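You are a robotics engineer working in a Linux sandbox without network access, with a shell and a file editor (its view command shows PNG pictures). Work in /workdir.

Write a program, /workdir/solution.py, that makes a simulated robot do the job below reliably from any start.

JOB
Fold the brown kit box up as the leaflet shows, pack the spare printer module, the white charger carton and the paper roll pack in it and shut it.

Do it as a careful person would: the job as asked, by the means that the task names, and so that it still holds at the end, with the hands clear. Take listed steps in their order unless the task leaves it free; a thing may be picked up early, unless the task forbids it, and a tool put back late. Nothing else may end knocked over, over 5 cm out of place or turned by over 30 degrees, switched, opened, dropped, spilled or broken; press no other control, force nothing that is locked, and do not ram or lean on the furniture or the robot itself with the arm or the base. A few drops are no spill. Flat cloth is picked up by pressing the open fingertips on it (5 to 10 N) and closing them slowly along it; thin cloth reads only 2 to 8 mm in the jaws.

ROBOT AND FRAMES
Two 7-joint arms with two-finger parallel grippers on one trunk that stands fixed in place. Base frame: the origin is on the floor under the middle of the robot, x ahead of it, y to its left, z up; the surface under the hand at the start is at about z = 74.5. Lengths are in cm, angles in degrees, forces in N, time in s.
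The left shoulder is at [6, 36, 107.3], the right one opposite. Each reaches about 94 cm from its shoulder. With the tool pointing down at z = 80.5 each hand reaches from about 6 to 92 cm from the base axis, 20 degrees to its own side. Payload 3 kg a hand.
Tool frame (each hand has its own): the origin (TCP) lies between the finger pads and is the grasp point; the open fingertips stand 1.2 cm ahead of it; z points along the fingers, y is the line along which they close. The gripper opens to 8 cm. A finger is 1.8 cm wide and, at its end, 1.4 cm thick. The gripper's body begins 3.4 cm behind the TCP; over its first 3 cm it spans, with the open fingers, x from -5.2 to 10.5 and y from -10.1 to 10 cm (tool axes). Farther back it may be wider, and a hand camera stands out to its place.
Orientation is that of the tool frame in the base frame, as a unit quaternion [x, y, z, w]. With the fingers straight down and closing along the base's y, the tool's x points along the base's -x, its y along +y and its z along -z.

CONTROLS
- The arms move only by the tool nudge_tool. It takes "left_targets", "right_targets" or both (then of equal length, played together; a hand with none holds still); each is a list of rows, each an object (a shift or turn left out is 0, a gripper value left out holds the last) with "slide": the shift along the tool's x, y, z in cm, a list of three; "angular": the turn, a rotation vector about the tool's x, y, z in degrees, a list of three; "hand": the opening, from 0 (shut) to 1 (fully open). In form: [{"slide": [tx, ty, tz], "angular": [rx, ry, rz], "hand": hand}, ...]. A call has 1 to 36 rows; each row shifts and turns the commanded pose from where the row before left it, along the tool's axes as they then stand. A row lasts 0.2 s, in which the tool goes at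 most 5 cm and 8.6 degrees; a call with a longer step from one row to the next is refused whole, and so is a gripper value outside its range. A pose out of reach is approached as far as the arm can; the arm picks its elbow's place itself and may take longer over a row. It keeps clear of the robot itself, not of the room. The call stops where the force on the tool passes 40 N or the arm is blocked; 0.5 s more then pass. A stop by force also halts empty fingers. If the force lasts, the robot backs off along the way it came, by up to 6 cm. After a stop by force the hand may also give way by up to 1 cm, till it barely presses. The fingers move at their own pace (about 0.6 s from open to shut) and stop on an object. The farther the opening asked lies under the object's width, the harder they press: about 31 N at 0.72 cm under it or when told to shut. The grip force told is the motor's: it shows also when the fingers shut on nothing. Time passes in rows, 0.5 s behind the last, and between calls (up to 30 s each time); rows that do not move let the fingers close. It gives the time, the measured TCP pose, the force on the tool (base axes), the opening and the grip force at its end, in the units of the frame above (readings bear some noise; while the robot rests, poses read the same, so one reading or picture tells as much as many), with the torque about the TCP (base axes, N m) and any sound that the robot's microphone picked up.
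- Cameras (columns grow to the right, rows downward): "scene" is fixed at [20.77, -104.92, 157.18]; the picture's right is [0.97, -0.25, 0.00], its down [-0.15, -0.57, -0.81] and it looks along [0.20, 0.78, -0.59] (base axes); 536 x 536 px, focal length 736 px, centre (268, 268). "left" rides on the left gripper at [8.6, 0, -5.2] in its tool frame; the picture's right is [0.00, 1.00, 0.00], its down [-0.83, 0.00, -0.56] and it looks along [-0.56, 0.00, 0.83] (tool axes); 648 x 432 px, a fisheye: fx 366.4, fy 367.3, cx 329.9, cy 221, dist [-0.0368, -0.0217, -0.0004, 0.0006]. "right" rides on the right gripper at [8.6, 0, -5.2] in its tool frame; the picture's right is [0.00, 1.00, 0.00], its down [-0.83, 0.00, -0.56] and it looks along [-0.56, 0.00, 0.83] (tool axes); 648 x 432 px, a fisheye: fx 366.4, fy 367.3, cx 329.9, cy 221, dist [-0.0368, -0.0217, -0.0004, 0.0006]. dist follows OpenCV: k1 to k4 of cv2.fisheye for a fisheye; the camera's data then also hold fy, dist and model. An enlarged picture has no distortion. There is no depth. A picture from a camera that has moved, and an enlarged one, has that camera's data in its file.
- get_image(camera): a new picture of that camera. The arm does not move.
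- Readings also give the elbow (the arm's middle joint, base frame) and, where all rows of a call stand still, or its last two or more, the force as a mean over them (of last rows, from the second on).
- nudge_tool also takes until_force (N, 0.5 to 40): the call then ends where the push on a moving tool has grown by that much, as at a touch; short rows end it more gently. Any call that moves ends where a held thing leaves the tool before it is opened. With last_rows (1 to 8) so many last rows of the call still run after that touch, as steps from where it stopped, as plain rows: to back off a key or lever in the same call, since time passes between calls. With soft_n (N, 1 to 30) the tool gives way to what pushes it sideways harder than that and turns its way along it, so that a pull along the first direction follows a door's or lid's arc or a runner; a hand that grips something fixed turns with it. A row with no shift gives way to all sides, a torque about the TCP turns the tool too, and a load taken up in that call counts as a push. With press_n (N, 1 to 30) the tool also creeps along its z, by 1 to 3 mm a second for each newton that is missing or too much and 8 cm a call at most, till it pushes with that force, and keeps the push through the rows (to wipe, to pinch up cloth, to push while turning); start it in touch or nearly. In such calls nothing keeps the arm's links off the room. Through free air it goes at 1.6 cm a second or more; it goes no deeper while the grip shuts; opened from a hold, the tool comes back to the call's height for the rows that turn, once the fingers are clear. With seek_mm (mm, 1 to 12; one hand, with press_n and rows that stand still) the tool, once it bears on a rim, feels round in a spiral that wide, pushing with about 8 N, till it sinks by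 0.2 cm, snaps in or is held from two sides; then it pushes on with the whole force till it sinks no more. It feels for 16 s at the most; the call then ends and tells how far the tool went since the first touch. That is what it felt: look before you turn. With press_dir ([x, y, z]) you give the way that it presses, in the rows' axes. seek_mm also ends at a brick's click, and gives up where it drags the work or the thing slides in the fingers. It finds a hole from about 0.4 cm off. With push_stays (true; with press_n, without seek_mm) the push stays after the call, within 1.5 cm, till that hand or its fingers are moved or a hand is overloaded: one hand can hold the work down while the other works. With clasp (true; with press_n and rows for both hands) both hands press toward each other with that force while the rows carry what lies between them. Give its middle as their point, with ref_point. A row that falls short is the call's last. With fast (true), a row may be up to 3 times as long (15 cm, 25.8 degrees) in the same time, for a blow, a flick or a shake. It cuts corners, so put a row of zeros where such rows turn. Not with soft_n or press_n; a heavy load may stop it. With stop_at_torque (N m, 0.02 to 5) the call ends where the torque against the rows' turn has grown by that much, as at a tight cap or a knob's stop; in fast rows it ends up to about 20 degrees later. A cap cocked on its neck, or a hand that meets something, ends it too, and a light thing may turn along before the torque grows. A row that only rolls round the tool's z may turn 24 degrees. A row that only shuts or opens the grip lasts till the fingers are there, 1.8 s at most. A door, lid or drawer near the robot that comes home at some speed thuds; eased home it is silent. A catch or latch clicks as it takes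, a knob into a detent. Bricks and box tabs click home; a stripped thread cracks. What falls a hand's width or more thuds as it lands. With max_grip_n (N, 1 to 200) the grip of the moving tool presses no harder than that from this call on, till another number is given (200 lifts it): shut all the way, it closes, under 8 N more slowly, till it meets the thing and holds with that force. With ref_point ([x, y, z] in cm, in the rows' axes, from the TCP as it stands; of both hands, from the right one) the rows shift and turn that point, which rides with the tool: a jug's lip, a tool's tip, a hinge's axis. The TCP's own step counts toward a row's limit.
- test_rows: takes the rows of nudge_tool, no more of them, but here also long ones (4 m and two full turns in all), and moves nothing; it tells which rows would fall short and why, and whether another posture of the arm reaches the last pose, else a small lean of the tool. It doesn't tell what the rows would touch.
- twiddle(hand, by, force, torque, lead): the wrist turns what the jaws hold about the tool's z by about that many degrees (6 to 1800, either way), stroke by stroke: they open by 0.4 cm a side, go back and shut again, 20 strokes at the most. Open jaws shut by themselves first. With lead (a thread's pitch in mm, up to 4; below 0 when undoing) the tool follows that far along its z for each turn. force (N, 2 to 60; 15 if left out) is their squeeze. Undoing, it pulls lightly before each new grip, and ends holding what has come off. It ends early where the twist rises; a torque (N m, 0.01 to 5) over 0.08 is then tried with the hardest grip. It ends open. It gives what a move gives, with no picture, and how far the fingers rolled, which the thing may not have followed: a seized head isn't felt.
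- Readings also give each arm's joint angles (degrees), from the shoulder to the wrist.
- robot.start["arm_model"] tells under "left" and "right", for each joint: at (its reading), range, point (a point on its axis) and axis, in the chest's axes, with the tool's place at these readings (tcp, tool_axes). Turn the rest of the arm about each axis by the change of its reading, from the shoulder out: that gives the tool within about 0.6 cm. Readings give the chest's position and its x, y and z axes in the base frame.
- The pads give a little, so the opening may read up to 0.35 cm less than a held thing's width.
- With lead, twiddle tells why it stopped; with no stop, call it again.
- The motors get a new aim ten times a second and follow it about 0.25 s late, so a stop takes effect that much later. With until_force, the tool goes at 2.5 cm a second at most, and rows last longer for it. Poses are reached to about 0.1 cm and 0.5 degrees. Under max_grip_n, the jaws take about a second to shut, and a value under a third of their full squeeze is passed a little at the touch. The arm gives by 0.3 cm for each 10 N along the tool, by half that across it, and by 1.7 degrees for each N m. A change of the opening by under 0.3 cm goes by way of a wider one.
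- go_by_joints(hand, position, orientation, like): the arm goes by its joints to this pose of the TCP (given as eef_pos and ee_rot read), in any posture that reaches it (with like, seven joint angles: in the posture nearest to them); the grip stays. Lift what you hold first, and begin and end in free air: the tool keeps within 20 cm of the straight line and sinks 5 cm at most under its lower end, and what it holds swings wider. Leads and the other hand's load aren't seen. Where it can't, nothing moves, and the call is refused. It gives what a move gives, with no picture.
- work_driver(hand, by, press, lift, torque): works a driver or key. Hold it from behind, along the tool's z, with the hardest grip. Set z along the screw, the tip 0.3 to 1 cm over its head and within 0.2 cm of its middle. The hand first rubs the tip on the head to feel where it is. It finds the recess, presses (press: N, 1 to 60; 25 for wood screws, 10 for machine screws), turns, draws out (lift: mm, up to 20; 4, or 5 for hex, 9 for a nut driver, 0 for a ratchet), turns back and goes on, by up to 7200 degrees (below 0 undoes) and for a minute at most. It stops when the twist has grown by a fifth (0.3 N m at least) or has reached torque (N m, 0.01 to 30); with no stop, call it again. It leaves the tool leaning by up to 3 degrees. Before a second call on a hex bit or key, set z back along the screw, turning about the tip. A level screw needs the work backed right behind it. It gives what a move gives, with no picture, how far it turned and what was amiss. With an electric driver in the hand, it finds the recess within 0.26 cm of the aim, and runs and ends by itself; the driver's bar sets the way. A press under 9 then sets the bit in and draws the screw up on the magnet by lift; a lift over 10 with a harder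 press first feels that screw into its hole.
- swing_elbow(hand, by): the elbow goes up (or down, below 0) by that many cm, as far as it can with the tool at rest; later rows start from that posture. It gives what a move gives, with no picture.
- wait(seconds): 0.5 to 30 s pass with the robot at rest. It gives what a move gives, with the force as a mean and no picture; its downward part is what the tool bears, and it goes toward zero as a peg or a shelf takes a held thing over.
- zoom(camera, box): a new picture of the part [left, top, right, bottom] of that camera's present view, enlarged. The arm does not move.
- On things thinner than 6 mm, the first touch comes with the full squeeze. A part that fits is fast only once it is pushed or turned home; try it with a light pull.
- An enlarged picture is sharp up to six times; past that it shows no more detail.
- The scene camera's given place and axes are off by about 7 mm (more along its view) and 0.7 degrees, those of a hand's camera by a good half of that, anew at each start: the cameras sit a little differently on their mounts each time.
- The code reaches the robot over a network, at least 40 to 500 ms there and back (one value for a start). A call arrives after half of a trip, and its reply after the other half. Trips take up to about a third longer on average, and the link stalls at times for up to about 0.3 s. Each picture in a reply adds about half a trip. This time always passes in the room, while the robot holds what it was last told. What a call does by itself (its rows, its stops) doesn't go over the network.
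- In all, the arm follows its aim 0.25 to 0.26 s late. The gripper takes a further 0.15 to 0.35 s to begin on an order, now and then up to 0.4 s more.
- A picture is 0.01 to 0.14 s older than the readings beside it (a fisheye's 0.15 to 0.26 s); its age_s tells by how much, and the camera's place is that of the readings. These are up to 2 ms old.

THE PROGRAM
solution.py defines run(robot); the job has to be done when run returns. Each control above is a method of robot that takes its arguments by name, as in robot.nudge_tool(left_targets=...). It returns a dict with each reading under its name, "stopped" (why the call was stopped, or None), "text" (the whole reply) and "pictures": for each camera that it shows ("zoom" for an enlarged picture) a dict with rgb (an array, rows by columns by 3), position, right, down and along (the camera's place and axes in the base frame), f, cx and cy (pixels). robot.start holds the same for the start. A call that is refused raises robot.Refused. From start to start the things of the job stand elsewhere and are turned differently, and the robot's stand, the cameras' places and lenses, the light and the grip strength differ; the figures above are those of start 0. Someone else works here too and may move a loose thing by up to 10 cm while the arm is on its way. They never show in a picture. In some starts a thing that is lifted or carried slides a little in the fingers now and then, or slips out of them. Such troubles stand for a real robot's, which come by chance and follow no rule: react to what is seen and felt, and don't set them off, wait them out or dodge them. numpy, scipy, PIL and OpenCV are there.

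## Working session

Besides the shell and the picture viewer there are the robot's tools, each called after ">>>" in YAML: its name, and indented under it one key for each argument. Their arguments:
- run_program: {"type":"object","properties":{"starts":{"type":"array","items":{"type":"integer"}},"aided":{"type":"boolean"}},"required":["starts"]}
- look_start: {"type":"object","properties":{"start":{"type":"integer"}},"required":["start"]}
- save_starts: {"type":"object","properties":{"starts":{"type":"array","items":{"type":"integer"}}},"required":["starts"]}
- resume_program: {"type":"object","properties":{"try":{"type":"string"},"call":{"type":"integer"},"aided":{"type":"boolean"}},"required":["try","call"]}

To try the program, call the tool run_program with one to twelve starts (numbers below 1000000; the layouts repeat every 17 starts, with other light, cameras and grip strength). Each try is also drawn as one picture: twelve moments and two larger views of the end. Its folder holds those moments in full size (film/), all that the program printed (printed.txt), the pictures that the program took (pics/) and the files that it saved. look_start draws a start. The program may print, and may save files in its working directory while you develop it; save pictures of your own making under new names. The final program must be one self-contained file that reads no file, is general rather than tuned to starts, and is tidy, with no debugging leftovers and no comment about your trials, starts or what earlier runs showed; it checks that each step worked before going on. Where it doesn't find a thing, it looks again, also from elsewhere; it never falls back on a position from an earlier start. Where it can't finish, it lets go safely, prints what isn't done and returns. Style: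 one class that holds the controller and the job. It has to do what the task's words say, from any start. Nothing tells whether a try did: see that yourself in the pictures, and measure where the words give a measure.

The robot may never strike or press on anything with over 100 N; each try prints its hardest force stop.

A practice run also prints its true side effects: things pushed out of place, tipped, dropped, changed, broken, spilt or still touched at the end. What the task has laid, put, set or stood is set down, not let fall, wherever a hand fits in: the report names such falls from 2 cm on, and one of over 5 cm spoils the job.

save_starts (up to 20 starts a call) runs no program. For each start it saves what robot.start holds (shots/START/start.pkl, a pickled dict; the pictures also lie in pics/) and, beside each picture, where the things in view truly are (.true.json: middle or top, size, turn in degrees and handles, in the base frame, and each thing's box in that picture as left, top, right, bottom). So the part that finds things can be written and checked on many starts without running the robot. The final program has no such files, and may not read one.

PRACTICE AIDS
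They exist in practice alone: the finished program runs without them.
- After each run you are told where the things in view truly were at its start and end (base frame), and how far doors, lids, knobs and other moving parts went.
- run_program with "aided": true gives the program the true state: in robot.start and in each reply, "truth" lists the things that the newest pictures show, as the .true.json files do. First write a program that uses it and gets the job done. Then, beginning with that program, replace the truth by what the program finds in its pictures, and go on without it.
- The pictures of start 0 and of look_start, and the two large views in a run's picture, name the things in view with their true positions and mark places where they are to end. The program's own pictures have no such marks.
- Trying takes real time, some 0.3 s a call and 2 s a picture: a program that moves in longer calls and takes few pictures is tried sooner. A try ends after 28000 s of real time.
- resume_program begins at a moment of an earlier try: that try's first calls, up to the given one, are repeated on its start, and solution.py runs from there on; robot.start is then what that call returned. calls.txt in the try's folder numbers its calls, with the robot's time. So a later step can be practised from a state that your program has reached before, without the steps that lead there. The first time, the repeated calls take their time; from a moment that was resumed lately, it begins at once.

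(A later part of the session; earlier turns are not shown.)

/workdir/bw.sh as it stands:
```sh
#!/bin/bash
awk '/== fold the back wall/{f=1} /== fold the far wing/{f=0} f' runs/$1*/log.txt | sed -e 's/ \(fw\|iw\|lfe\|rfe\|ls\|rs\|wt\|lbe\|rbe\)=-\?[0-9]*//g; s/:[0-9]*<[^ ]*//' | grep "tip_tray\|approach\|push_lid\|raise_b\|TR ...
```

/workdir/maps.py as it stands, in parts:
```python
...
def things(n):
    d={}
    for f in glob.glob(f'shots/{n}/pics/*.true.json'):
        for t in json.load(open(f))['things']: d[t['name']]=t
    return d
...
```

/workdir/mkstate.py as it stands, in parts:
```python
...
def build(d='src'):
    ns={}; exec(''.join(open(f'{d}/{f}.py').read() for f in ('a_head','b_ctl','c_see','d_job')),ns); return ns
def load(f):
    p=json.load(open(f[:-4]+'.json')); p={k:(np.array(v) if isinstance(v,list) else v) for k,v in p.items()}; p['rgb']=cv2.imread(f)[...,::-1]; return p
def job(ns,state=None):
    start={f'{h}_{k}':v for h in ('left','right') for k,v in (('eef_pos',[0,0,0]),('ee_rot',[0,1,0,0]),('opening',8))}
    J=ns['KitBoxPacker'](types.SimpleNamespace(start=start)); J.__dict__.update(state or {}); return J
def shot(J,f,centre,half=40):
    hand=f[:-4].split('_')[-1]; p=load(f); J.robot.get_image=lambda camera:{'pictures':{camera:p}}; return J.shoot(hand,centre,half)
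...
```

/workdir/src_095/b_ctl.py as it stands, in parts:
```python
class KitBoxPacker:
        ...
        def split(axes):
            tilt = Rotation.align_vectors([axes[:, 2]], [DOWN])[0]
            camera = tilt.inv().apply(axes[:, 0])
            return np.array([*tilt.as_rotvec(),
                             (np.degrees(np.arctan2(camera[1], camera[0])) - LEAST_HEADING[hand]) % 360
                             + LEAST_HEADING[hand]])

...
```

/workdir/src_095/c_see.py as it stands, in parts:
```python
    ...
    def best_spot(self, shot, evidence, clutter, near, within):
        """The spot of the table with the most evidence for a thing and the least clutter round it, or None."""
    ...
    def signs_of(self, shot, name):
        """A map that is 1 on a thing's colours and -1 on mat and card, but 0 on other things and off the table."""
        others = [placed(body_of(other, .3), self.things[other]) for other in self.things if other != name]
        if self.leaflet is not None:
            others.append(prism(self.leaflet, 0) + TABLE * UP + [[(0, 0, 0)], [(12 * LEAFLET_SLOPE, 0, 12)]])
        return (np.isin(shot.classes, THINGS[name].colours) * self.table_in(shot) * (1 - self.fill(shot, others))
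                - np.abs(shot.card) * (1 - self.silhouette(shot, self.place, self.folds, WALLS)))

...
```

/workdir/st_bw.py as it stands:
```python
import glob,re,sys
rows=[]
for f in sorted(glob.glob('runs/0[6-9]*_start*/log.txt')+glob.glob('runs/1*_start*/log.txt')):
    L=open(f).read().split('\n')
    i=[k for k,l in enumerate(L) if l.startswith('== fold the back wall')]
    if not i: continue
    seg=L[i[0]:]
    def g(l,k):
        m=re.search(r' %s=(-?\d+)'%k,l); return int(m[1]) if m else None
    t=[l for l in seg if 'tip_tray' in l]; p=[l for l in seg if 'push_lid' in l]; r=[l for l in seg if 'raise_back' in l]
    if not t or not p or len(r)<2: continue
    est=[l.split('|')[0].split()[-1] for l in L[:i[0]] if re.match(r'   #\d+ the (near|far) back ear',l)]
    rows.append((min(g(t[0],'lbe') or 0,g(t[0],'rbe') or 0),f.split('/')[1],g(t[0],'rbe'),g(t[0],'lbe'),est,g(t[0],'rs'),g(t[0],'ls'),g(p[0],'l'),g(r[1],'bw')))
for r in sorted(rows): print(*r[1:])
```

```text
start 117: the program ran to its end; ended at 940 s after 418 calls; force stops 2, the hardest at 40 N; side effects: none; picture: runs/095_start117/film.png
truly, at the start (base frame, cm): brown kit box middle [48.7, -27.6, 74.6], turned -161.0 degrees; spare printer module middle [49.4, 13.0, 76.1], turned -84.0 degrees; brown kit box inside top [48.8, -27.8, 74.8], turned -161.0 degrees; white charger carton middle [36.3, 11.8, 75.9], turned 168.0 degrees; paper roll pack middle [39.9, -1.5, 76.0], turned 148.0 degrees; brown kit box back wall middle [52.1, -37.5, 74.6], turned to -0.0 degrees (shut 90.0, open 0.0); brown kit box right back ear middle [40.5, -41.4, 74.6], turned to 0.0 degrees (shut 90.0, open 0.0); brown kit box lid middle [55.3, -46.9, 74.6], turned to 0.0 degrees (shut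 90.0, open 0.0); brown kit box right lid wing middle [44.8, -50.8, 74.6], turned to 0.0 degrees (shut 90.0, open 0.0); marker pen middle [81.8, 7.0, 75.4], turned 160.0 degrees; brown kit box right side middle [37.1, -31.5, 74.6], turned to 0.0 degrees (shut 90.0, open 0.0); brown kit box left back ear middle [63.6, -33.5, 74.6], turned to 0.0 degrees (shut 90.0, open 0.0); brown kit box left lid wing middle [66.0, -43.6, 74.6], turned to 0.0 degrees (shut 90.0, open 0.0); brown kit box lid flap middle [58.3, -55.9, 74.6], turned to 0.0 degrees (shut 90.0, open 0.0); brown kit box left side middle [60.3, -23.7, 74.6], turned to 0.0 degrees (shut 90.0, open 0.0); brown kit box front wall middle [45.3, -17.7, 74.6], turned to -0.0 degrees (shut 90.0, open 0.0)
truly, at the end (base frame, cm): brown kit box middle [49.9, -1.6, 74.6], turned 176.0 degrees; spare printer module middle [45.9, -0.1, 76.4], turned -4.0 degrees; brown kit box inside top [49.9, -1.8, 74.8], turned 176.0 degrees; white charger carton middle [49.9, -6.1, 76.2], turned 176.0 degrees; paper roll pack middle [69.1, 13.1, 76.0], turned 91.0 degrees; brown kit box lid flap middle [47.8, -30.3, 77.9], turned to 56.0 degrees (shut 90.0, open 0.0); brown kit box wall top middle [50.5, 5.9, 79.8], turned to 86.8 degrees (shut 90.0, open 0.0); brown kit box right front ear middle [43.8, 6.4, 77.2], turned to 89.6 degrees (shut 90.0, open 0.0); brown kit box front wall middle [50.5, 6.3, 77.2], turned to 89.5 degrees (shut 90.0, open 0.0); brown kit box inner wall middle [50.4, 5.6, 77.3], turned to 92.4 degrees (shut 90.0, open 0.0); brown kit box right lid wing middle [39.4, -21.4, 77.3], turned to 93.4 degrees (shut 90.0, open 0.0); brown kit box left front ear middle [57.2, 5.5, 77.2], turned to 89.6 degrees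 (shut 90.0, open 0.0); brown kit box lid middle [48.4, -22.0, 75.4], turned to 5.5 degrees (shut 90.0, open 0.0); brown kit box left lid wing middle [57.6, -22.8, 77.4], turned to 90.8 degrees (shut 90.0, open 0.0); brown kit box right side middle [40.3, -0.9, 77.2], turned to 90.2 degrees (shut 90.0, open 0.0); brown kit box left side middle [59.5, -2.3, 77.2], turned to 90.1 degrees (shut 90.0, open 0.0)
truly, parts that move: brown kit box back wall turns from 90 (shut) to 0 (open) degrees: -0 at the start, -7.5 to 90.5 on the way, 0 at the end; brown kit box right back ear turns from 90 (shut) to 0 (open) degrees: 0 at the start, -55.1 to 157.8 on the way, 88.9 at the end; brown kit box lid turns from 90 (shut) to 0 (open) degrees: 0 at the start, -0.6 to 27.4 on the way, 5.5 at the end; brown kit box right lid wing turns from 90 (shut) to 0 (open) degrees: 0 at the start, 0 to 164.8 on the way, 93.4 at the end; brown kit box right side turns from 90 (shut) to 0 (open) degrees: 0 at the start, 0 to 153.7 on the way, 90.2 at the end; brown kit box left back ear turns from 90 (shut) to 0 (open) degrees: 0 at the start, -49.9 to 157.5 on the way, 88.7 at the end; brown kit box left lid wing turns from 90 (shut) to 0 (open) degrees: 0 at the start, 0 to 161.3 on the way, 90.8 at the end; brown kit box lid flap turns from 90 (shut) to 0 (open) degrees: 0 at the start, 0 to 111.3 on the way, 56 at the end
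pack the charger carton: the charger carton is no longer where it was seen
pack the paper roll pack: stopped in row 4 (left hand): the held thing left the tool; the commanded pose is now the measured one
pack the paper roll pack: stopped in row 15 (left hand): the force on the tool passed its limit at 40 N (the readings are from after the stop); the commanded pose is now the measured one
pack the paper roll pack: a finger met something beside the paper roll pack
pack the paper roll pack: the paper roll pack was not between the fingers
pack the paper roll pack: a pose was out of reach
#417 the paper roll pack FAILED [ 0.11 -0.12 -0.13] 
Not done: pack the paper roll pack; shut the lid.

start 118: the program ran to its end; ended at 912 s after 407 calls; force stops 0; side effects: none; picture: runs/095_start118/film.png
truly, at the start (base frame, cm): brown kit box middle [39.3, -15.5, 74.6], turned 174.0 degrees; spare printer module middle [59.7, 8.9, 76.1], turned 13.0 degrees; brown kit box inside top [39.3, -15.7, 74.8], turned 174.0 degrees; white charger carton middle [48.9, 16.3, 75.9], turned -13.0 degrees; paper roll pack middle [35.0, 12.3, 76.0], turned 149.0 degrees; leaflet middle [78.5, -20.7, 87.8], turned -86.0 degrees; brown kit box left back ear middle [50.3, -27.2, 74.6], turned to 0.0 degrees (shut 90.0, open 0.0); brown kit box inner wall middle [41.1, 0.6, 74.6], turned to -0.0 degrees (shut 90.0, open 0.0); brown kit box left side middle [51.5, -16.8, 74.6], turned to 0.0 degrees (shut 90.0, open 0.0); brown kit box left lid wing middle [48.2, -37.4, 74.6], turned to 0.0 degrees (shut 90.0, open 0.0); brown kit box wall top middle [40.8, -2.2, 74.6], turned to -0.0 degrees (shut 90.0, open 0.0); brown kit box left front ear middle [52.6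, -6.4, 74.6], turned to -0.0 degrees (shut 90.0, open 0.0); brown kit box front wall middle [40.5, -5.1, 74.6], turned to -0.0 degrees (shut 90.0, open 0.0); brown kit box back wall middle [38.2, -25.9, 74.6], turned to -0.0 degrees (shut 90.0, open 0.0); marker pen middle [81.8, 17.0, 75.4], turned 160.0 degrees; brown kit box lid middle [37.1, -35.8, 74.6], turned to 0.0 degrees (shut 90.0, open 0.0)
truly, at the end (base frame, cm): brown kit box middle [50.1, -1.4, 74.6], turned 177.0 degrees; spare printer module middle [45.8, -0.2, 76.4], turned -3.0 degrees; brown kit box wall top middle [50.5, 6.2, 79.8], turned to 83.5 degrees (shut 90.0, open 0.0); brown kit box front wall middle [50.5, 6.5, 77.2], turned to 89.5 degrees (shut 90.0, open 0.0); brown kit box inner wall middle [50.4, 5.8, 77.3], turned to 95.7 degrees (shut 90.0, open 0.0); brown kit box lid flap middle [50.4, 5.4, 77.1], turned to 85.3 degrees (shut 90.0, open 0.0); long card divider middle [44.8, -75.5, 77.0], turned 0.0 degrees; brown kit box right side middle [40.4, -0.9, 77.2], turned to 89.8 degrees (shut 90.0, open 0.0); brown kit box lid middle [50.0, -2.1, 79.5], turned to 94.4 degrees (shut 90.0, open 0.0); brown kit box right lid wing middle [40.9, -1.4, 77.5], turned to 92.3 degrees (shut 90.0, open 0.0); short card divider middle [44.8, -80.0, 77.0], turned 0.0 degrees; divider holder middle [44.8, -80.0, 75.4], turned -90.0 degrees; brown kit box left side middle [59.7, -1.9, 77.2], turned to 90.6 degrees (shut 90.0, open 0.0); short card divider middle [44.8, -84.5, 77.0], turned 0.0 degrees
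truly, parts that move: brown kit box left back ear turns from 90 (shut) to 0 (open) degrees: 0 at the start, -53.3 to 160.9 on the way, 89.5 at the end; brown kit box inner wall turns from 90 (shut) to 0 (open) degrees: -0 at the start, -0 to 110.6 on the way, 95.7 at the end; brown kit box left side turns from 90 (shut) to 0 (open) degrees: 0 at the start, 0 to 153.6 on the way, 90.6 at the end; brown kit box left lid wing turns from 90 (shut) to 0 (open) degrees: 0 at the start, 0 to 163.3 on the way, 91.5 at the end; brown kit box wall top turns from 90 (shut) to 0 (open) degrees: -0 at the start, -0.1 to 98.3 on the way, 83.5 at the end; brown kit box left front ear turns from 90 (shut) to 0 (open) degrees: -0 at the start, -55 to 154.6 on the way, 89.6 at the end; brown kit box front wall turns from 90 (shut) to 0 (open) degrees: -0 at the start, -0 to 90.5 on the way, 89.5 at the end; brown kit box back wall turns from 90 (shut) to 0 (open) degrees: -0 at the start, -8.6 to 90.6 on the way, 87.6 at the end
pack the charger carton: the charger carton is no longer where it was seen
pack the charger carton: stopped in row 4 (left hand): the held thing left the tool; the commanded pose is now the measured one
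The box is folded, packed and shut.

start 122: the program ran to its end; ended at 780 s after 342 calls; force stops 0; side effects: none; picture: runs/095_start122/film.png
truly, at the start (base frame, cm): brown kit box middle [60.0, -9.9, 74.6], turned 175.0 degrees; spare printer module middle [67.6, 24.9, 76.1], turned 148.0 degrees; brown kit box inside top [60.0, -10.0, 74.8], turned 175.0 degrees; white charger carton middle [50.9, 13.4, 75.9], turned -171.0 degrees; paper roll pack middle [42.6, 27.2, 76.0], turned 110.0 degrees; brown kit box back wall middle [59.1, -20.3, 74.6], turned to -0.0 degrees (shut 90.0, open 0.0); brown kit box left back ear middle [71.3, -21.3, 74.6], turned to 0.0 degrees (shut 90.0, open 0.0); brown kit box left side middle [72.2, -10.9, 74.6], turned to 0.0 degrees (shut 90.0, open 0.0); brown kit box lid middle [58.3, -30.2, 74.6], turned to 0.0 degrees (shut 90.0, open 0.0); brown kit box right back ear middle [47.0, -19.3, 74.6], turned to 0.0 degrees (shut 90.0, open 0.0); brown kit box right side middle [47.8, -8.9, 74.6], turned to 0.0 degrees (shut 90.0, open 0.0); brown kit box front wall middle [60.9, 0.6, 74.6], turned to -0.0 degrees (shut 90.0, open 0.0); leaflet middle [88.6, -10.8, 87.8], turned -78.0 degrees; brown kit box left lid wing middle [69.4, -31.5, 74.6], turned to 0.0 degrees (shut 90.0, open 0.0); brown kit box left front ear middle [73.0, -0.4, 74.6], turned to -0.0 degrees (shut 90.0, open 0.0); brown kit box wall top middle [61.1, 3.4, 74.6], turned to -0.0 degrees (shut 90.0, open 0.0)
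truly, at the end (base frame, cm): brown kit box middle [49.9, -1.8, 74.6], turned 176.0 degrees; spare printer module middle [45.6, -0.2, 76.4], turned 178.0 degrees; brown kit box wall top middle [50.4, 5.8, 79.7], turned to 91.0 degrees (shut 90.0, open 0.0); brown kit box right front ear middle [43.6, 6.2, 77.2], turned to 89.6 degrees (shut 90.0, open 0.0); brown kit box front wall middle [50.4, 6.1, 77.2], turned to 89.4 degrees (shut 90.0, open 0.0); long card divider middle [54.8, -70.5, 77.0], turned 0.0 degrees; brown kit box inner wall middle [50.3, 5.4, 77.2], turned to 88.2 degrees (shut 90.0, open 0.0); brown kit box lid flap middle [50.3, 4.9, 77.0], turned to 84.9 degrees (shut 90.0, open 0.0); short card divider middle [54.8, -75.0, 77.0], turned 0.0 degrees; divider holder middle [54.8, -75.0, 75.4], turned -90.0 degrees; brown kit box right side middle [40.2, -1.2, 77.2], turned to 89.7 degrees (shut 90.0, open 0.0); brown kit box lid middle [49.8, -2.5, 79.4], turned to 94.8 degrees (shut 90.0, open 0.0); brown kit box right lid wing middle [40.8, -1.7, 77.5], turned to 93.9 degrees (shut 90.0, open 0.0); short card divider middle [54.8, -79.5, 77.0], turned 0.0 degrees; brown kit box left side middle [59.5, -2.4, 77.2], turned to 89.8 degrees (shut 90.0, open 0.0)
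truly, parts that move: brown kit box back wall turns from 90 (shut) to 0 (open) degrees: -0 at the start, -7.6 to 90.5 on the way, 87.7 at the end; brown kit box left back ear turns from 90 (shut) to 0 (open) degrees: 0 at the start, -50.4 to 158.8 on the way, 89.5 at the end; brown kit box left side turns from 90 (shut) to 0 (open) degrees: 0 at the start, 0 to 152.4 on the way, 89.8 at the end; brown kit box lid turns from 90 (shut) to 0 (open) degrees: 0 at the start, -0.6 to 94.8 on the way, 94.8 at the end; brown kit box right back ear turns from 90 (shut) to 0 (open) degrees: 0 at the start, -49.1 to 155.6 on the way, 89.5 at the end; brown kit box right side turns from 90 (shut) to 0 (open) degrees: 0 at the start, -0.2 to 152 on the way, 89.7 at the end; brown kit box front wall turns from 90 (shut) to 0 (open) degrees: -0 at the start, -0 to 90.5 on the way, 89.4 at the end; brown kit box left lid wing turns from 90 (shut) to 0 (open) degrees: 0 at the start, 0 to 164.6 on the way, 92.9 at the end
The box is folded, packed and shut.

start 125: the program ran to its end; ended at 914 s after 381 calls; force stops 0; side effects: none; picture: runs/095_start125/film.png
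truly, at the start (base frame, cm): brown kit box middle [43.1, -12.7, 74.6], turned 168.0 degrees; spare printer module middle [67.7, -6.2, 76.1], turned 168.0 degrees; brown kit box inside top [43.1, -12.9, 74.8], turned 168.0 degrees; white charger carton middle [51.5, 12.8, 75.9], turned -51.0 degrees; paper roll pack middle [37.4, 15.2, 76.0], turned -96.0 degrees; brown kit box left back ear middle [52.8, -25.5, 74.6], turned to 0.0 degrees (shut 90.0, open 0.0); brown kit box left side middle [55.0, -15.3, 74.6], turned to 0.0 degrees (shut 90.0, open 0.0); brown kit box back wall middle [40.9, -23.0, 74.6], turned to -0.0 degrees (shut 90.0, open 0.0); brown kit box left lid wing middle [49.6, -35.4, 74.6], turned to 0.0 degrees (shut 90.0, open 0.0); brown kit box inner wall middle [46.6, 3.1, 74.6], turned to -0.0 degrees (shut 90.0, open 0.0); brown kit box lid middle [38.7, -32.7, 74.6], turned to -0.0 degrees (shut 90.0, open 0.0); brown kit box left front ear middle [57.3, -5.1, 74.6], turned to -0.0 degrees (shut 90.0, open 0.0); brown kit box wall top middle [46.0, 0.3, 74.6], turned to -0.0 degrees (shut 90.0, open 0.0); brown kit box front wall middle [45.3, -2.5, 74.6], turned to -0.0 degrees (shut 90.0, open 0.0); brown kit box right back ear middle [29.0, -20.3, 74.6], turned to 0.0 degrees (shut 90.0, open 0.0); brown kit box right side middle [31.2, -10.1, 74.6], turned to -0.0 degrees (shut 90.0, open 0.0)
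truly, at the end (base frame, cm): brown kit box middle [50.3, -1.4, 74.6], turned 177.0 degrees; spare printer module middle [45.7, 0.1, 76.4], turned 175.0 degrees; brown kit box wall top middle [50.7, 6.2, 79.8], turned to 85.1 degrees (shut 90.0, open 0.0); brown kit box front wall middle [50.7, 6.5, 77.2], turned to 89.5 degrees (shut 90.0, open 0.0); brown kit box inner wall middle [50.6, 5.8, 77.3], turned to 94.1 degrees (shut 90.0, open 0.0); brown kit box lid flap middle [50.6, 5.4, 77.0], turned to 84.9 degrees (shut 90.0, open 0.0); brown kit box right side middle [40.7, -0.9, 77.2], turned to 90.3 degrees (shut 90.0, open 0.0); brown kit box lid middle [50.2, -2.1, 79.4], turned to 94.8 degrees (shut 90.0, open 0.0); brown kit box right lid wing middle [41.2, -1.4, 77.5], turned to 93.0 degrees (shut 90.0, open 0.0); long card divider middle [49.8, -80.5, 77.0], turned 0.0 degrees; brown kit box left side middle [59.9, -1.9, 77.2], turned to 90.1 degrees (shut 90.0, open 0.0); short card divider middle [49.8, -85.0, 77.0], turned 0.0 degrees
truly, parts that move: brown kit box left back ear turns from 90 (shut) to 0 (open) degrees: 0 at the start, -50.4 to 159.6 on the way, 89.5 at the end; brown kit box left side turns from 90 (shut) to 0 (open) degrees: 0 at the start, 0 to 152.4 on the way, 90.1 at the end; brown kit box back wall turns from 90 (shut) to 0 (open) degrees: -0 at the start, -6.9 to 90.5 on the way, 87.7 at the end; brown kit box left lid wing turns from 90 (shut) to 0 (open) degrees: 0 at the start, 0 to 163.3 on the way, 91.9 at the end; brown kit box inner wall turns from 90 (shut) to 0 (open) degrees: -0 at the start, -0 to 109.4 on the way, 94.1 at the end; brown kit box lid turns from 90 (shut) to 0 (open) degrees: -0 at the start,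 -0.6 to 94.8 on the way, 94.8 at the end; brown kit box left front ear turns from 90 (shut) to 0 (open) degrees: -0 at the start, -50.8 to 154.8 on the way, 89.6 at the end; brown kit box wall top turns from 90 (shut) to 0 (open) degrees: -0 at the start, -0 to 98.3 on the way, 85.1 at the end
The box is folded, packed and shut.

start 127: the program ran to its end; ended at 867 s after 361 calls; force stops 0; side effects: none; picture: runs/095_start127/film.png
truly, at the start (base frame, cm): brown kit box middle [52.4, -18.3, 74.6], turned 161.0 degrees; spare printer module middle [75.4, 2.8, 76.1], turned -22.0 degrees; brown kit box inside top [52.4, -18.4, 74.8], turned 161.0 degrees; white charger carton middle [57.1, 8.4, 75.9], turned -5.0 degrees; paper roll pack middle [46.5, 18.2, 76.0], turned 124.0 degrees; brown kit box left side middle [64.0, -22.2, 74.6], turned to 0.0 degrees (shut 90.0, open 0.0); brown kit box left back ear middle [60.7, -32.0, 74.6], turned to 0.0 degrees (shut 90.0, open 0.0); brown kit box back wall middle [49.1, -28.2, 74.6], turned to -0.0 degrees (shut 90.0, open 0.0); leaflet middle [81.8, -28.6, 87.8], turned -104.0 degrees; brown kit box left front ear middle [67.4, -12.2, 74.6], turned to -0.0 degrees (shut 90.0, open 0.0); brown kit box front wall middle [55.8, -8.3, 74.6], turned to -0.0 degrees (shut 90.0, open 0.0); brown kit box left lid wing middle [56.4, -41.5, 74.6], turned to 0.0 degrees (shut 90.0, open 0.0); brown kit box wall top middle [56.7, -5.6, 74.6], turned to -0.0 degrees (shut 90.0, open 0.0); brown kit box lid middle [45.9, -37.6, 74.6], turned to 0.0 degrees (shut 90.0, open 0.0); brown kit box right side middle [40.9, -14.3, 74.6], turned to 0.0 degrees (shut 90.0, open 0.0); brown kit box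 inner wall middle [57.6, -2.9, 74.6], turned to -0.0 degrees (shut 90.0, open 0.0)
truly, at the end (base frame, cm): brown kit box middle [49.9, -1.7, 74.6], turned 176.0 degrees; spare printer module middle [45.3, -0.2, 76.4], turned -5.0 degrees; brown kit box wall top middle [50.4, 5.9, 79.8], turned to 84.9 degrees (shut 90.0, open 0.0); brown kit box right front ear middle [43.7, 6.4, 77.2], turned to 89.6 degrees (shut 90.0, open 0.0); brown kit box front wall middle [50.4, 6.2, 77.2], turned to 89.5 degrees (shut 90.0, open 0.0); brown kit box inner wall middle [50.4, 5.5, 77.3], turned to 94.3 degrees (shut 90.0, open 0.0); brown kit box lid flap middle [50.3, 5.1, 77.1], turned to 85.4 degrees (shut 90.0, open 0.0); brown kit box right side middle [40.2, -1.0, 77.2], turned to 90.3 degrees (shut 90.0, open 0.0); brown kit box lid middle [49.8, -2.4, 79.5], turned to 94.4 degrees (shut 90.0, open 0.0); brown kit box right lid wing middle [40.8, -1.5, 77.5], turned to 94.3 degrees (shut 90.0, open 0.0); long card divider middle [49.8, -80.5, 77.0], turned 0.0 degrees; brown kit box left side middle [59.4, -2.4, 77.2], turned to 90.8 degrees (shut 90.0, open 0.0); short card divider middle [49.8, -85.0, 77.0], turned 0.0 degrees
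truly, parts that move: brown kit box left side turns from 90 (shut) to 0 (open) degrees: 0 at the start, 0 to 153.5 on the way, 90.8 at the end; brown kit box left back ear turns from 90 (shut) to 0 (open) degrees: 0 at the start, -54.2 to 157.2 on the way, 89.5 at the end; brown kit box back wall turns from 90 (shut) to 0 (open) degrees: -0 at the start, -5 to 90.6 on the way, 87.7 at the end; brown kit box left front ear turns from 90 (shut) to 0 (open) degrees: -0 at the start, -54.5 to 154.9 on the way, 89.6 at the end; brown kit box front wall turns from 90 (shut) to 0 (open) degrees: -0 at the start, -0 to 90.6 on the way, 89.5 at the end; brown kit box left lid wing turns from 90 (shut) to 0 (open) degrees: 0 at the start, 0 to 161.8 on the way, 91.4 at the end; brown kit box wall top turns from 90 (shut) to 0 (open) degrees: -0 at the start, -0 to 98.4 on the way, 84.9 at the end; brown kit box lid turns from 90 (shut) to 0 (open) degrees: 0 at the start, -0.6 to 94.4 on the way, 94.4 at the end
The box is folded, packed and shut.

start 139: the program ran to its end; ended at 842 s after 347 calls; force stops 0; side effects: none; picture: runs/095_start139/film.png
truly, at the start (base frame, cm): brown kit box middle [60.0, -9.9, 74.6], turned 175.0 degrees; spare printer module middle [67.6, 24.9, 76.1], turned 148.0 degrees; brown kit box inside top [60.0, -10.0, 74.8], turned 175.0 degrees; white charger carton middle [50.9, 13.4, 75.9], turned -171.0 degrees; paper roll pack middle [42.6, 27.2, 76.0], turned 110.0 degrees; brown kit box right back ear middle [47.0, -19.2, 74.6], turned to 0.0 degrees (shut 90.0, open 0.0); brown kit box back wall middle [59.1, -20.3, 74.6], turned to -0.0 degrees (shut 90.0, open 0.0); brown kit box right side middle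 [47.8, -8.8, 74.6], turned to 0.0 degrees (shut 90.0, open 0.0); brown kit box right lid wing middle [47.2, -29.6, 74.6], turned to 0.0 degrees (shut 90.0, open 0.0); brown kit box lid middle [58.3, -30.2, 74.6], turned to 0.0 degrees (shut 90.0, open 0.0); brown kit box left back ear middle [71.3, -21.3, 74.6], turned to 0.0 degrees (shut 90.0, open 0.0); brown kit box front wall middle [60.9, 0.6, 74.6], turned to -0.0 degrees (shut 90.0, open 0.0); brown kit box right front ear middle [48.7, 1.6, 74.6], turned to -0.0 degrees (shut 90.0, open 0.0); brown kit box left side middle [72.2, -10.9, 74.6], turned to 0.0 degrees (shut 90.0, open 0.0); brown kit box left lid wing middle [69.4, -31.5, 74.6], turned to 0.0 degrees (shut 90.0, open 0.0); brown kit box wall top middle [61.1, 3.5, 74.6], turned to -0.0 degrees (shut 90.0, open 0.0)
truly, at the end (base frame, cm): brown kit box middle [49.9, -1.5, 74.6], turned 176.0 degrees; spare printer module middle [45.6, 0.1, 76.4], turned 175.0 degrees; brown kit box wall top middle [50.4, 6.1, 79.8], turned to 83.9 degrees (shut 90.0, open 0.0); brown kit box right front ear middle [43.7, 6.5, 77.2], turned to 89.6 degrees (shut 90.0, open 0.0); brown kit box front wall middle [50.4, 6.4, 77.2], turned to 89.5 degrees (shut 90.0, open 0.0); brown kit box inner wall middle [50.4, 5.7, 77.3], turned to 95.2 degrees (shut 90.0, open 0.0); long card divider middle [54.8, -70.5, 77.0], turned 0.0 degrees; brown kit box lid flap middle [50.4, 5.2, 77.1], turned to 85.2 degrees (shut 90.0, open 0.0); short card divider middle [54.8, -75.0, 77.0], turned 0.0 degrees; divider holder middle [54.8, -75.0, 75.4], turned -90.0 degrees; brown kit box right side middle [40.3, -0.9, 77.2], turned to 90.0 degrees (shut 90.0, open 0.0);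 brown kit box lid middle [49.9, -2.2, 79.5], turned to 94.6 degrees (shut 90.0, open 0.0); brown kit box right lid wing middle [40.8, -1.4, 77.5], turned to 92.8 degrees (shut 90.0, open 0.0); short card divider middle [54.8, -79.5, 77.0], turned 0.0 degrees; brown kit box left side middle [59.6, -2.1, 77.2], turned to 90.2 degrees (shut 90.0, open 0.0)
truly, parts that move: brown kit box right back ear turns from 90 (shut) to 0 (open) degrees: 0 at the start, -49.4 to 156 on the way, 89.5 at the end; brown kit box back wall turns from 90 (shut) to 0 (open) degrees: -0 at the start, -8.5 to 90.6 on the way, 87.7 at the end; brown kit box right side turns from 90 (shut) to 0 (open) degrees: 0 at the start, -0.5 to 152 on the way, 90 at the end; brown kit box right lid wing turns from 90 (shut) to 0 (open) degrees: 0 at the start, 0 to 165.4 on the way, 92.8 at the end; brown kit box lid turns from 90 (shut) to 0 (open) degrees: 0 at the start, -0.6 to 94.6 on the way, 94.6 at the end; brown kit box left back ear turns from 90 (shut) to 0 (open) degrees: 0 at the start, -49.5 to 161.1 on the way, 89.5 at the end; brown kit box front wall turns from 90 (shut) to 0 (open) degrees: -0 at the start, -0 to 90.5 on the way, 89.5 at the end; brown kit box right front ear turns from 90 (shut) to 0 (open) degrees: -0 at the start, -48.3 to 156.3 on the way, 89.6 at the end
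The box is folded, packed and shut.

start 142: the program ran to its end; ended at 938 s after 394 calls; force stops 0; side effects: none; picture: runs/095_start142/film.png
truly, at the start (base frame, cm): brown kit box middle [43.1, -12.7, 74.6], turned 168.0 degrees; spare printer module middle [67.7, -6.2, 76.1], turned 168.0 degrees; brown kit box inside top [43.1, -12.9, 74.8], turned 168.0 degrees; white charger carton middle [51.5, 12.8, 75.9], turned -51.0 degrees; paper roll pack middle [37.4, 15.2, 76.0], turned -96.0 degrees; brown kit box back wall middle [40.8, -23.0, 74.6], turned to -0.0 degrees (shut 90.0, open 0.0); brown kit box left back ear middle [52.8, -25.5, 74.6], turned to 0.0 degrees (shut 90.0, open 0.0); brown kit box lid middle [38.7, -32.7, 74.6], turned to -0.0 degrees (shut 90.0, open 0.0); brown kit box left side middle [55.0, -15.4, 74.6], turned to 0.0 degrees (shut 90.0, open 0.0); brown kit box left lid wing middle [49.5, -35.4, 74.6], turned to 0.0 degrees (shut 90.0, open 0.0); brown kit box right back ear middle [28.9, -20.3, 74.6], turned to 0.0 degrees (shut 90.0, open 0.0); brown kit box right lid wing middle [27.7, -30.6, 74.6], turned to 0.0 degrees (shut 90.0, open 0.0); brown kit box right side middle [31.2, -10.1, 74.6], turned to -0.0 degrees (shut 90.0, open 0.0); brown kit box lid flap middle [36.7, -42.0, 74.6], turned to 0.0 degrees (shut 90.0, open 0.0); brown kit box front wall middle [45.3, -2.5, 74.6], turned to -0.0 degrees (shut 90.0, open 0.0); brown kit box left front ear middle [57.3, -5.1, 74.6], turned to -0.0 degrees (shut 90.0, open 0.0)
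truly, at the end (base frame, cm): brown kit box middle [50.0, -1.8, 74.6], turned 176.0 degrees; spare printer module middle [45.8, -0.1, 76.4], turned 175.0 degrees; brown kit box wall top middle [50.5, 5.8, 79.8], turned to 85.0 degrees (shut 90.0, open 0.0); brown kit box front wall middle [50.5, 6.1, 77.2], turned to 89.5 degrees (shut 90.0, open 0.0); brown kit box inner wall middle [50.5, 5.4, 77.3], turned to 94.2 degrees (shut 90.0, open 0.0); brown kit box lid flap middle [50.5, 5.0, 77.0], turned to 85.0 degrees (shut 90.0, open 0.0); brown kit box right side middle [40.4, -1.1, 77.2], turned to 90.5 degrees (shut 90.0, open 0.0); brown kit box lid middle [49.9, -2.5, 79.4], turned to 94.8 degrees (shut 90.0, open 0.0); brown kit box right lid wing middle [40.8, -1.6, 77.5], turned to 93.0 degrees (shut 90.0, open 0.0); long card divider middle [49.8, -80.5, 77.0], turned 0.0 degrees; brown kit box left side middle [59.6, -2.5, 77.2], turned to 90.0 degrees (shut 90.0, open 0.0); short card divider middle [49.8, -85.0, 77.0], turned 0.0 degrees
truly, parts that move: brown kit box back wall turns from 90 (shut) to 0 (open) degrees: -0 at the start, -7.7 to 90.6 on the way, 87.7 at the end; brown kit box left back ear turns from 90 (shut) to 0 (open) degrees: 0 at the start, -53.6 to 159.2 on the way, 89.5 at the end; brown kit box lid turns from 90 (shut) to 0 (open) degrees: -0 at the start, -0.6 to 94.8 on the way, 94.8 at the end; brown kit box left side turns from 90 (shut) to 0 (open) degrees: 0 at the start, 0 to 153.5 on the way, 90 at the end; brown kit box left lid wing turns from 90 (shut) to 0 (open) degrees: 0 at the start, 0 to 164.2 on the way, 92.9 at the end; brown kit box right back ear turns from 90 (shut) to 0 (open) degrees: 0 at the start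, -53.6 to 161 on the way, 89.6 at the end; brown kit box right lid wing turns from 90 (shut) to 0 (open) degrees: 0 at the start, 0 to 164.1 on the way, 93 at the end; brown kit box right side turns from 90 (shut) to 0 (open) degrees: -0 at the start, -0 to 153.3 on the way, 90.5 at the end
pack the paper roll pack: the paper roll pack is no longer where it was seen
The box is folded, packed and shut.
```

```bash
cd /workdir; python3 st_bw.py | grep 095; sed -n '/== pack the paper/,$p' runs/095_start117/log.txt | sed -e 's/ \(fw\|iw\|lfe\|rfe\|ls\|rs\|wt\|lbe\|rbe\|bw\|l\|lf\|llw\|rlw\)=-\?[0-9]*//g; s/:[0-9]*<[^ ]*//; s/box\[[^]]*\] -\?[0-9]*//; s/ r\[.*o[0-9.]* / /' | grep -v "shoot\|untwist\| look " | cut -c1-190
```

```text
095_start115 87 88 ['85', '84'] 90 90 12 90
095_start122 88 90 ['85', '84'] 90 90 13 90
095_start139 88 91 ['85', '85'] 90 90 14 91
095_start116 89 89 ['85', '84'] 90 90 14 90
095_start117 89 89 ['85', '84'] 90 90 14 90
095_start125 89 90 ['85', '85'] 90 90 14 90
095_start127 92 89 ['85', '84'] 90 91 14 91
095_start114 90 91 ['85', '84'] 90 91 13 91
095_start118 90 91 ['85', '84'] 90 91 14 91
095_start142 91 90 ['85', '84'] 91 90 14 91
== pack the paper roll pack at 340
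   find paper roll pack [ 69.35  13.07 180.78] true [([69.2, 13.1, 76.0], 90.0, 0)]
#343 785 pick l[18.72 16.    6.2 ] F[ 0.1 -0.4  0.5] o7.26 
#344 786 pick l[18.41 16.05  5.11] F[0.4 0.6 0.2] o7.26 
   shift paper roll pack [0.07 0.09 0.14] true [array([-0.15,  0.03])]
#346 789 pick l[18.41 16.05  2.2 ] F[-0.1  0.6 -0.9] o7.26 
#347 792 grip l[18.4  16.07  2.17] F[-0.  0.  0.] o5.69  HELD[ 0.3 -0.   0.7]t0
#348 794 pick l[18.33 16.    8.65] F[ 0.8  0.8 -0.4] o3.19  STOP stopped in row 4 (left hand): the held thing left the tool; the commanded pose is now the measured one
   TROUBLE "solution.py", line 301, in go | "solution.py", line 258, in move | raise RuntimeError(stopped) | RuntimeError: stopped in row 4 (left hand): the held thing left the tool; the com
#349 795 unpin l[18.37 16.02  9.58] F[-0.  -1.2 -0.6] o0.02 
#350 797 let_go l[18.33 16.04 14.56] F[-0.1 -0.3 -0.2] o0.02 
#351 800 let_go l[-8.28 30.93 25.99] F[-1.  0.  0.] o0.02 
   locate True [49.98 -1.63 -4.1 ] share 1.00 f=59 ns=91 nw=94 nbe=85 nfe=90 fs=90 fbe=84 ffe=89
   lie l pack [26.08  0.39  5.37] tilt 60 h 122 slopes [-0.21  0.84  0.5 ] cost 5.9 | err [  6.9 -16.2   3.9] tilt 0 yaw 91 [74.5, 77.5]
#364 830 pick l[25.43  1.18 14.44] F[-0.8 -0.1  1.2] o7.26  STOP stopped in row 15 (left hand): the force on the tool passed its limit at 40 N (the readings are from after the stop); the com
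   TROUBLE "solution.py", line 339, in travel | "solution.py", line 258, in move | raise RuntimeError(stopped) | RuntimeError: stopped in row 15 (left hand): the force on the tool passed its
#365 834 let_go l[-8.14 31.22 26.  ] F[-0.4  0.8  0.3] o7.26  !!LEAFLET left 1.5
   locate True [49.99 -1.69 -4.16] share 1.00 f=59 ns=91 nw=94 nbe=85 nfe=90 fs=90 fbe=84 ffe=89
   lie l pack [31.39  0.28  3.36] tilt 83 h 52 slopes [-0.99  0.09 -0.11] cost 7.2 | err [ 12.2 -16.8   1.9] tilt 0 yaw 91 [74.5, 77.5]
#378 856 pick l[31.18  0.6   9.94] F[-2.4  1.2  4.1] o7.53  MOVED leaflet[ 3.6 -3.   0. ]t0
#379 858 pick l[31.34  0.5   8.85] F[-5.3  2.7  6.9] o7.55  MOVED leaflet[ 0.4 -0.3  0. ]t0
#380 859 pick l[31.33  0.46  8.81] F[-4.8  4.   3.2] o7.55  STOP stopped in row 2 (left hand): the force on the tool changed by as much as was asked; the commanded pose now lies on the row's
   TROUBLE "solution.py", line 982, in put_aside | "solution.py", line 924, in pick | raise RuntimeError(f'a finger met something beside the {name}') | RuntimeError: a finger met something b
#381 860 unpin l[31.23  0.45  9.65] F[ 0.7 -0.2  0.8] o7.55 
#382 862 let_go l[31.09  0.32 14.67] F[-0.8 -0.9 -0.5] o7.55 
#383 866 let_go l[-8.44 31.08 26.02] F[-0.4  0.3 -0.1] o7.55 
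   locate True [50.02 -1.68 -4.15] share 1.00 f=59 ns=91 nw=94 nbe=85 nfe=90 fs=90 fbe=84 ffe=89
   lie l pack [27.67 -0.31 15.12] tilt 66 h 123 slopes [ 0.84 -0.36  0.41] cost 7.4 | err [  8.5 -17.1  13.6] tilt 0 yaw 91 [74.5, 77.5]
#396 889 pick l[27.29 -0.73 21.74] F[ 0.7 -0.3  0.2] o7.58 
#397 890 pick l[27.37 -0.41 20.99] F[ 0.1 -0.2  1. ] o7.58  !!LEAFLET left 0.0
#398 892 pick l[27.43 -0.48 15.71] F[-0.2  0.9 -0.1] o7.58  !!LEAFLET left 3.4
#399 897 grip l[27.44 -0.47 15.71] F[ 0.   0.1 -0.1] o0.03  !!LEAFLET left 3.4
#400 900 grip l[27.44 -0.47 15.71] F[ 0.1  0.1 -0.1] o7.65  !!LEAFLET left 3.4
   TROUBLE "solution.py", line 982, in put_aside | "solution.py", line 928, in pick | raise RuntimeError(f'the {name} was not between the fingers') | RuntimeError: the paper roll pack was no
#401 904 let_go l[-8.15 31.36 25.81] F[-0.5  0.5  0.1] o7.65  !!LEAFLET left 2.0
   locate True [50.   -1.71 -4.16] share 1.00 f=59 ns=91 nw=94 nbe=85 nfe=90 fs=90 fbe=84 ffe=89
   lie l pack [29.54 -1.71 11.22] tilt 73 h 140 slopes [ 0.81  0.5  -0.3 ] cost 10.6 | err [ 10.2 -18.7   9.7] tilt 0 yaw 91 [74.5, 77.5]
#414 928 pick l[28.21 -0.22 18.87] F[ 0.8 -0.3 -0.1] o7.33  !!LEAFLET left 6.9 !!left hand OOR: row 13 (row 13: the arm is stretched; short by 1.8 cm and 3.0 degrees)
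   TROUBLE "solution.py", line 339, in travel | "solution.py", line 260, in move | raise RuntimeError('a pose was out of reach') | RuntimeError: a pose was out of reach
#415 932 let_go l[-8.21 31.13 25.89] F[-0.2  0.3  0.4] o7.33  !!LEAFLET left 4.2
   locate True [50.01 -1.72 -4.13] share 1.00 f=59 ns=91 nw=94 nbe=85 nfe=90 fs=90 fbe=84 ffe=89
   #417 the paper roll pack FAILED [ 0.11 -0.12 -0.13]  |
#418 940 let_go l[-8.29 31.17 26.1 ] F[-0.1  0.4 -0.2] o7.33 
```

```bash
cd /workdir; ls runs/095_start117/pics | grep png | tail -24 | tr '\n' ' '; cat > /tmp/t117.py <<'EOF'
import sys; sys.path.insert(0,'/workdir')
from mkstate import *
ns=build(); d='runs/095_start117'; J=job(ns,pickle.load(open(d+'/state_340.pkl','rb'))[0]); print(J.leaflet,J.things)
pics=[f for f in sorted(glob.glob(d+'/pics/*.png')) if '/000' not in f]; k=-1
for l in open(d+'/log.txt'):
    if l.startswith('#') and 'shoot:' in l:
        k+=1
        if int(l.split()[0][1:])>353: break
print(pics[k]); name='paper roll pack'; J.things[name]=np.array([69.4,13.1,0])
s=shot(J,pics[k],J.things[name]); sg=J.signs_of(s,name); own=(sg>0)&(s.classes!=8)
print(J.best_spot(s,ns['disc_mean'](own,2.4),own,J.things[name],24))
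PAL=np.array([(0,0,0),(90,140,60),(60,110,170),(230,230,230),(0,255,0),(255,80,0),(0,255,255),(0,0,255),(60,60,60)],np.uint8)
im=PAL[s.classes].copy(); im[own]=(255,0,255)
for p in J.leaflet: cv2.circle(im,((p-s.corner)/.125).astype(int).tolist(),5,(0,255,255),-1)
cv2.imwrite('pics/v.png',cv2.hconcat([cv2.imread(pics[k]),cv2.resize(im,(432,432),interpolation=cv2.INTER_AREA)]))
EOF
python3 /tmp/t117.py
```

```text
405_left.png 407_left.png 410_left.png 412_left.png 414_left.png 418_right.png 420_left.png 422_left.png 424_left.png 426_left.png 428_left.png 437_right.png 439_left.png 441_left.png 443_left.png 445_left.png 447_left.png 456_right.png 458_left.png 460_left.png 462_left.png 464_left.png 466_left.png 470_right.png [[ 68.66 -41.38]
 [ 67.9   -1.5 ]] {'charger carton': array([ 49.86,  -6.06, 175.22]), 'paper roll pack': array([69.16, 13.  , -0.54]), 'printer module': array([ 45.99,   0.06, 175.89])}
runs/095_start117/pics/405_left.png
[76.9  -3.15]
```

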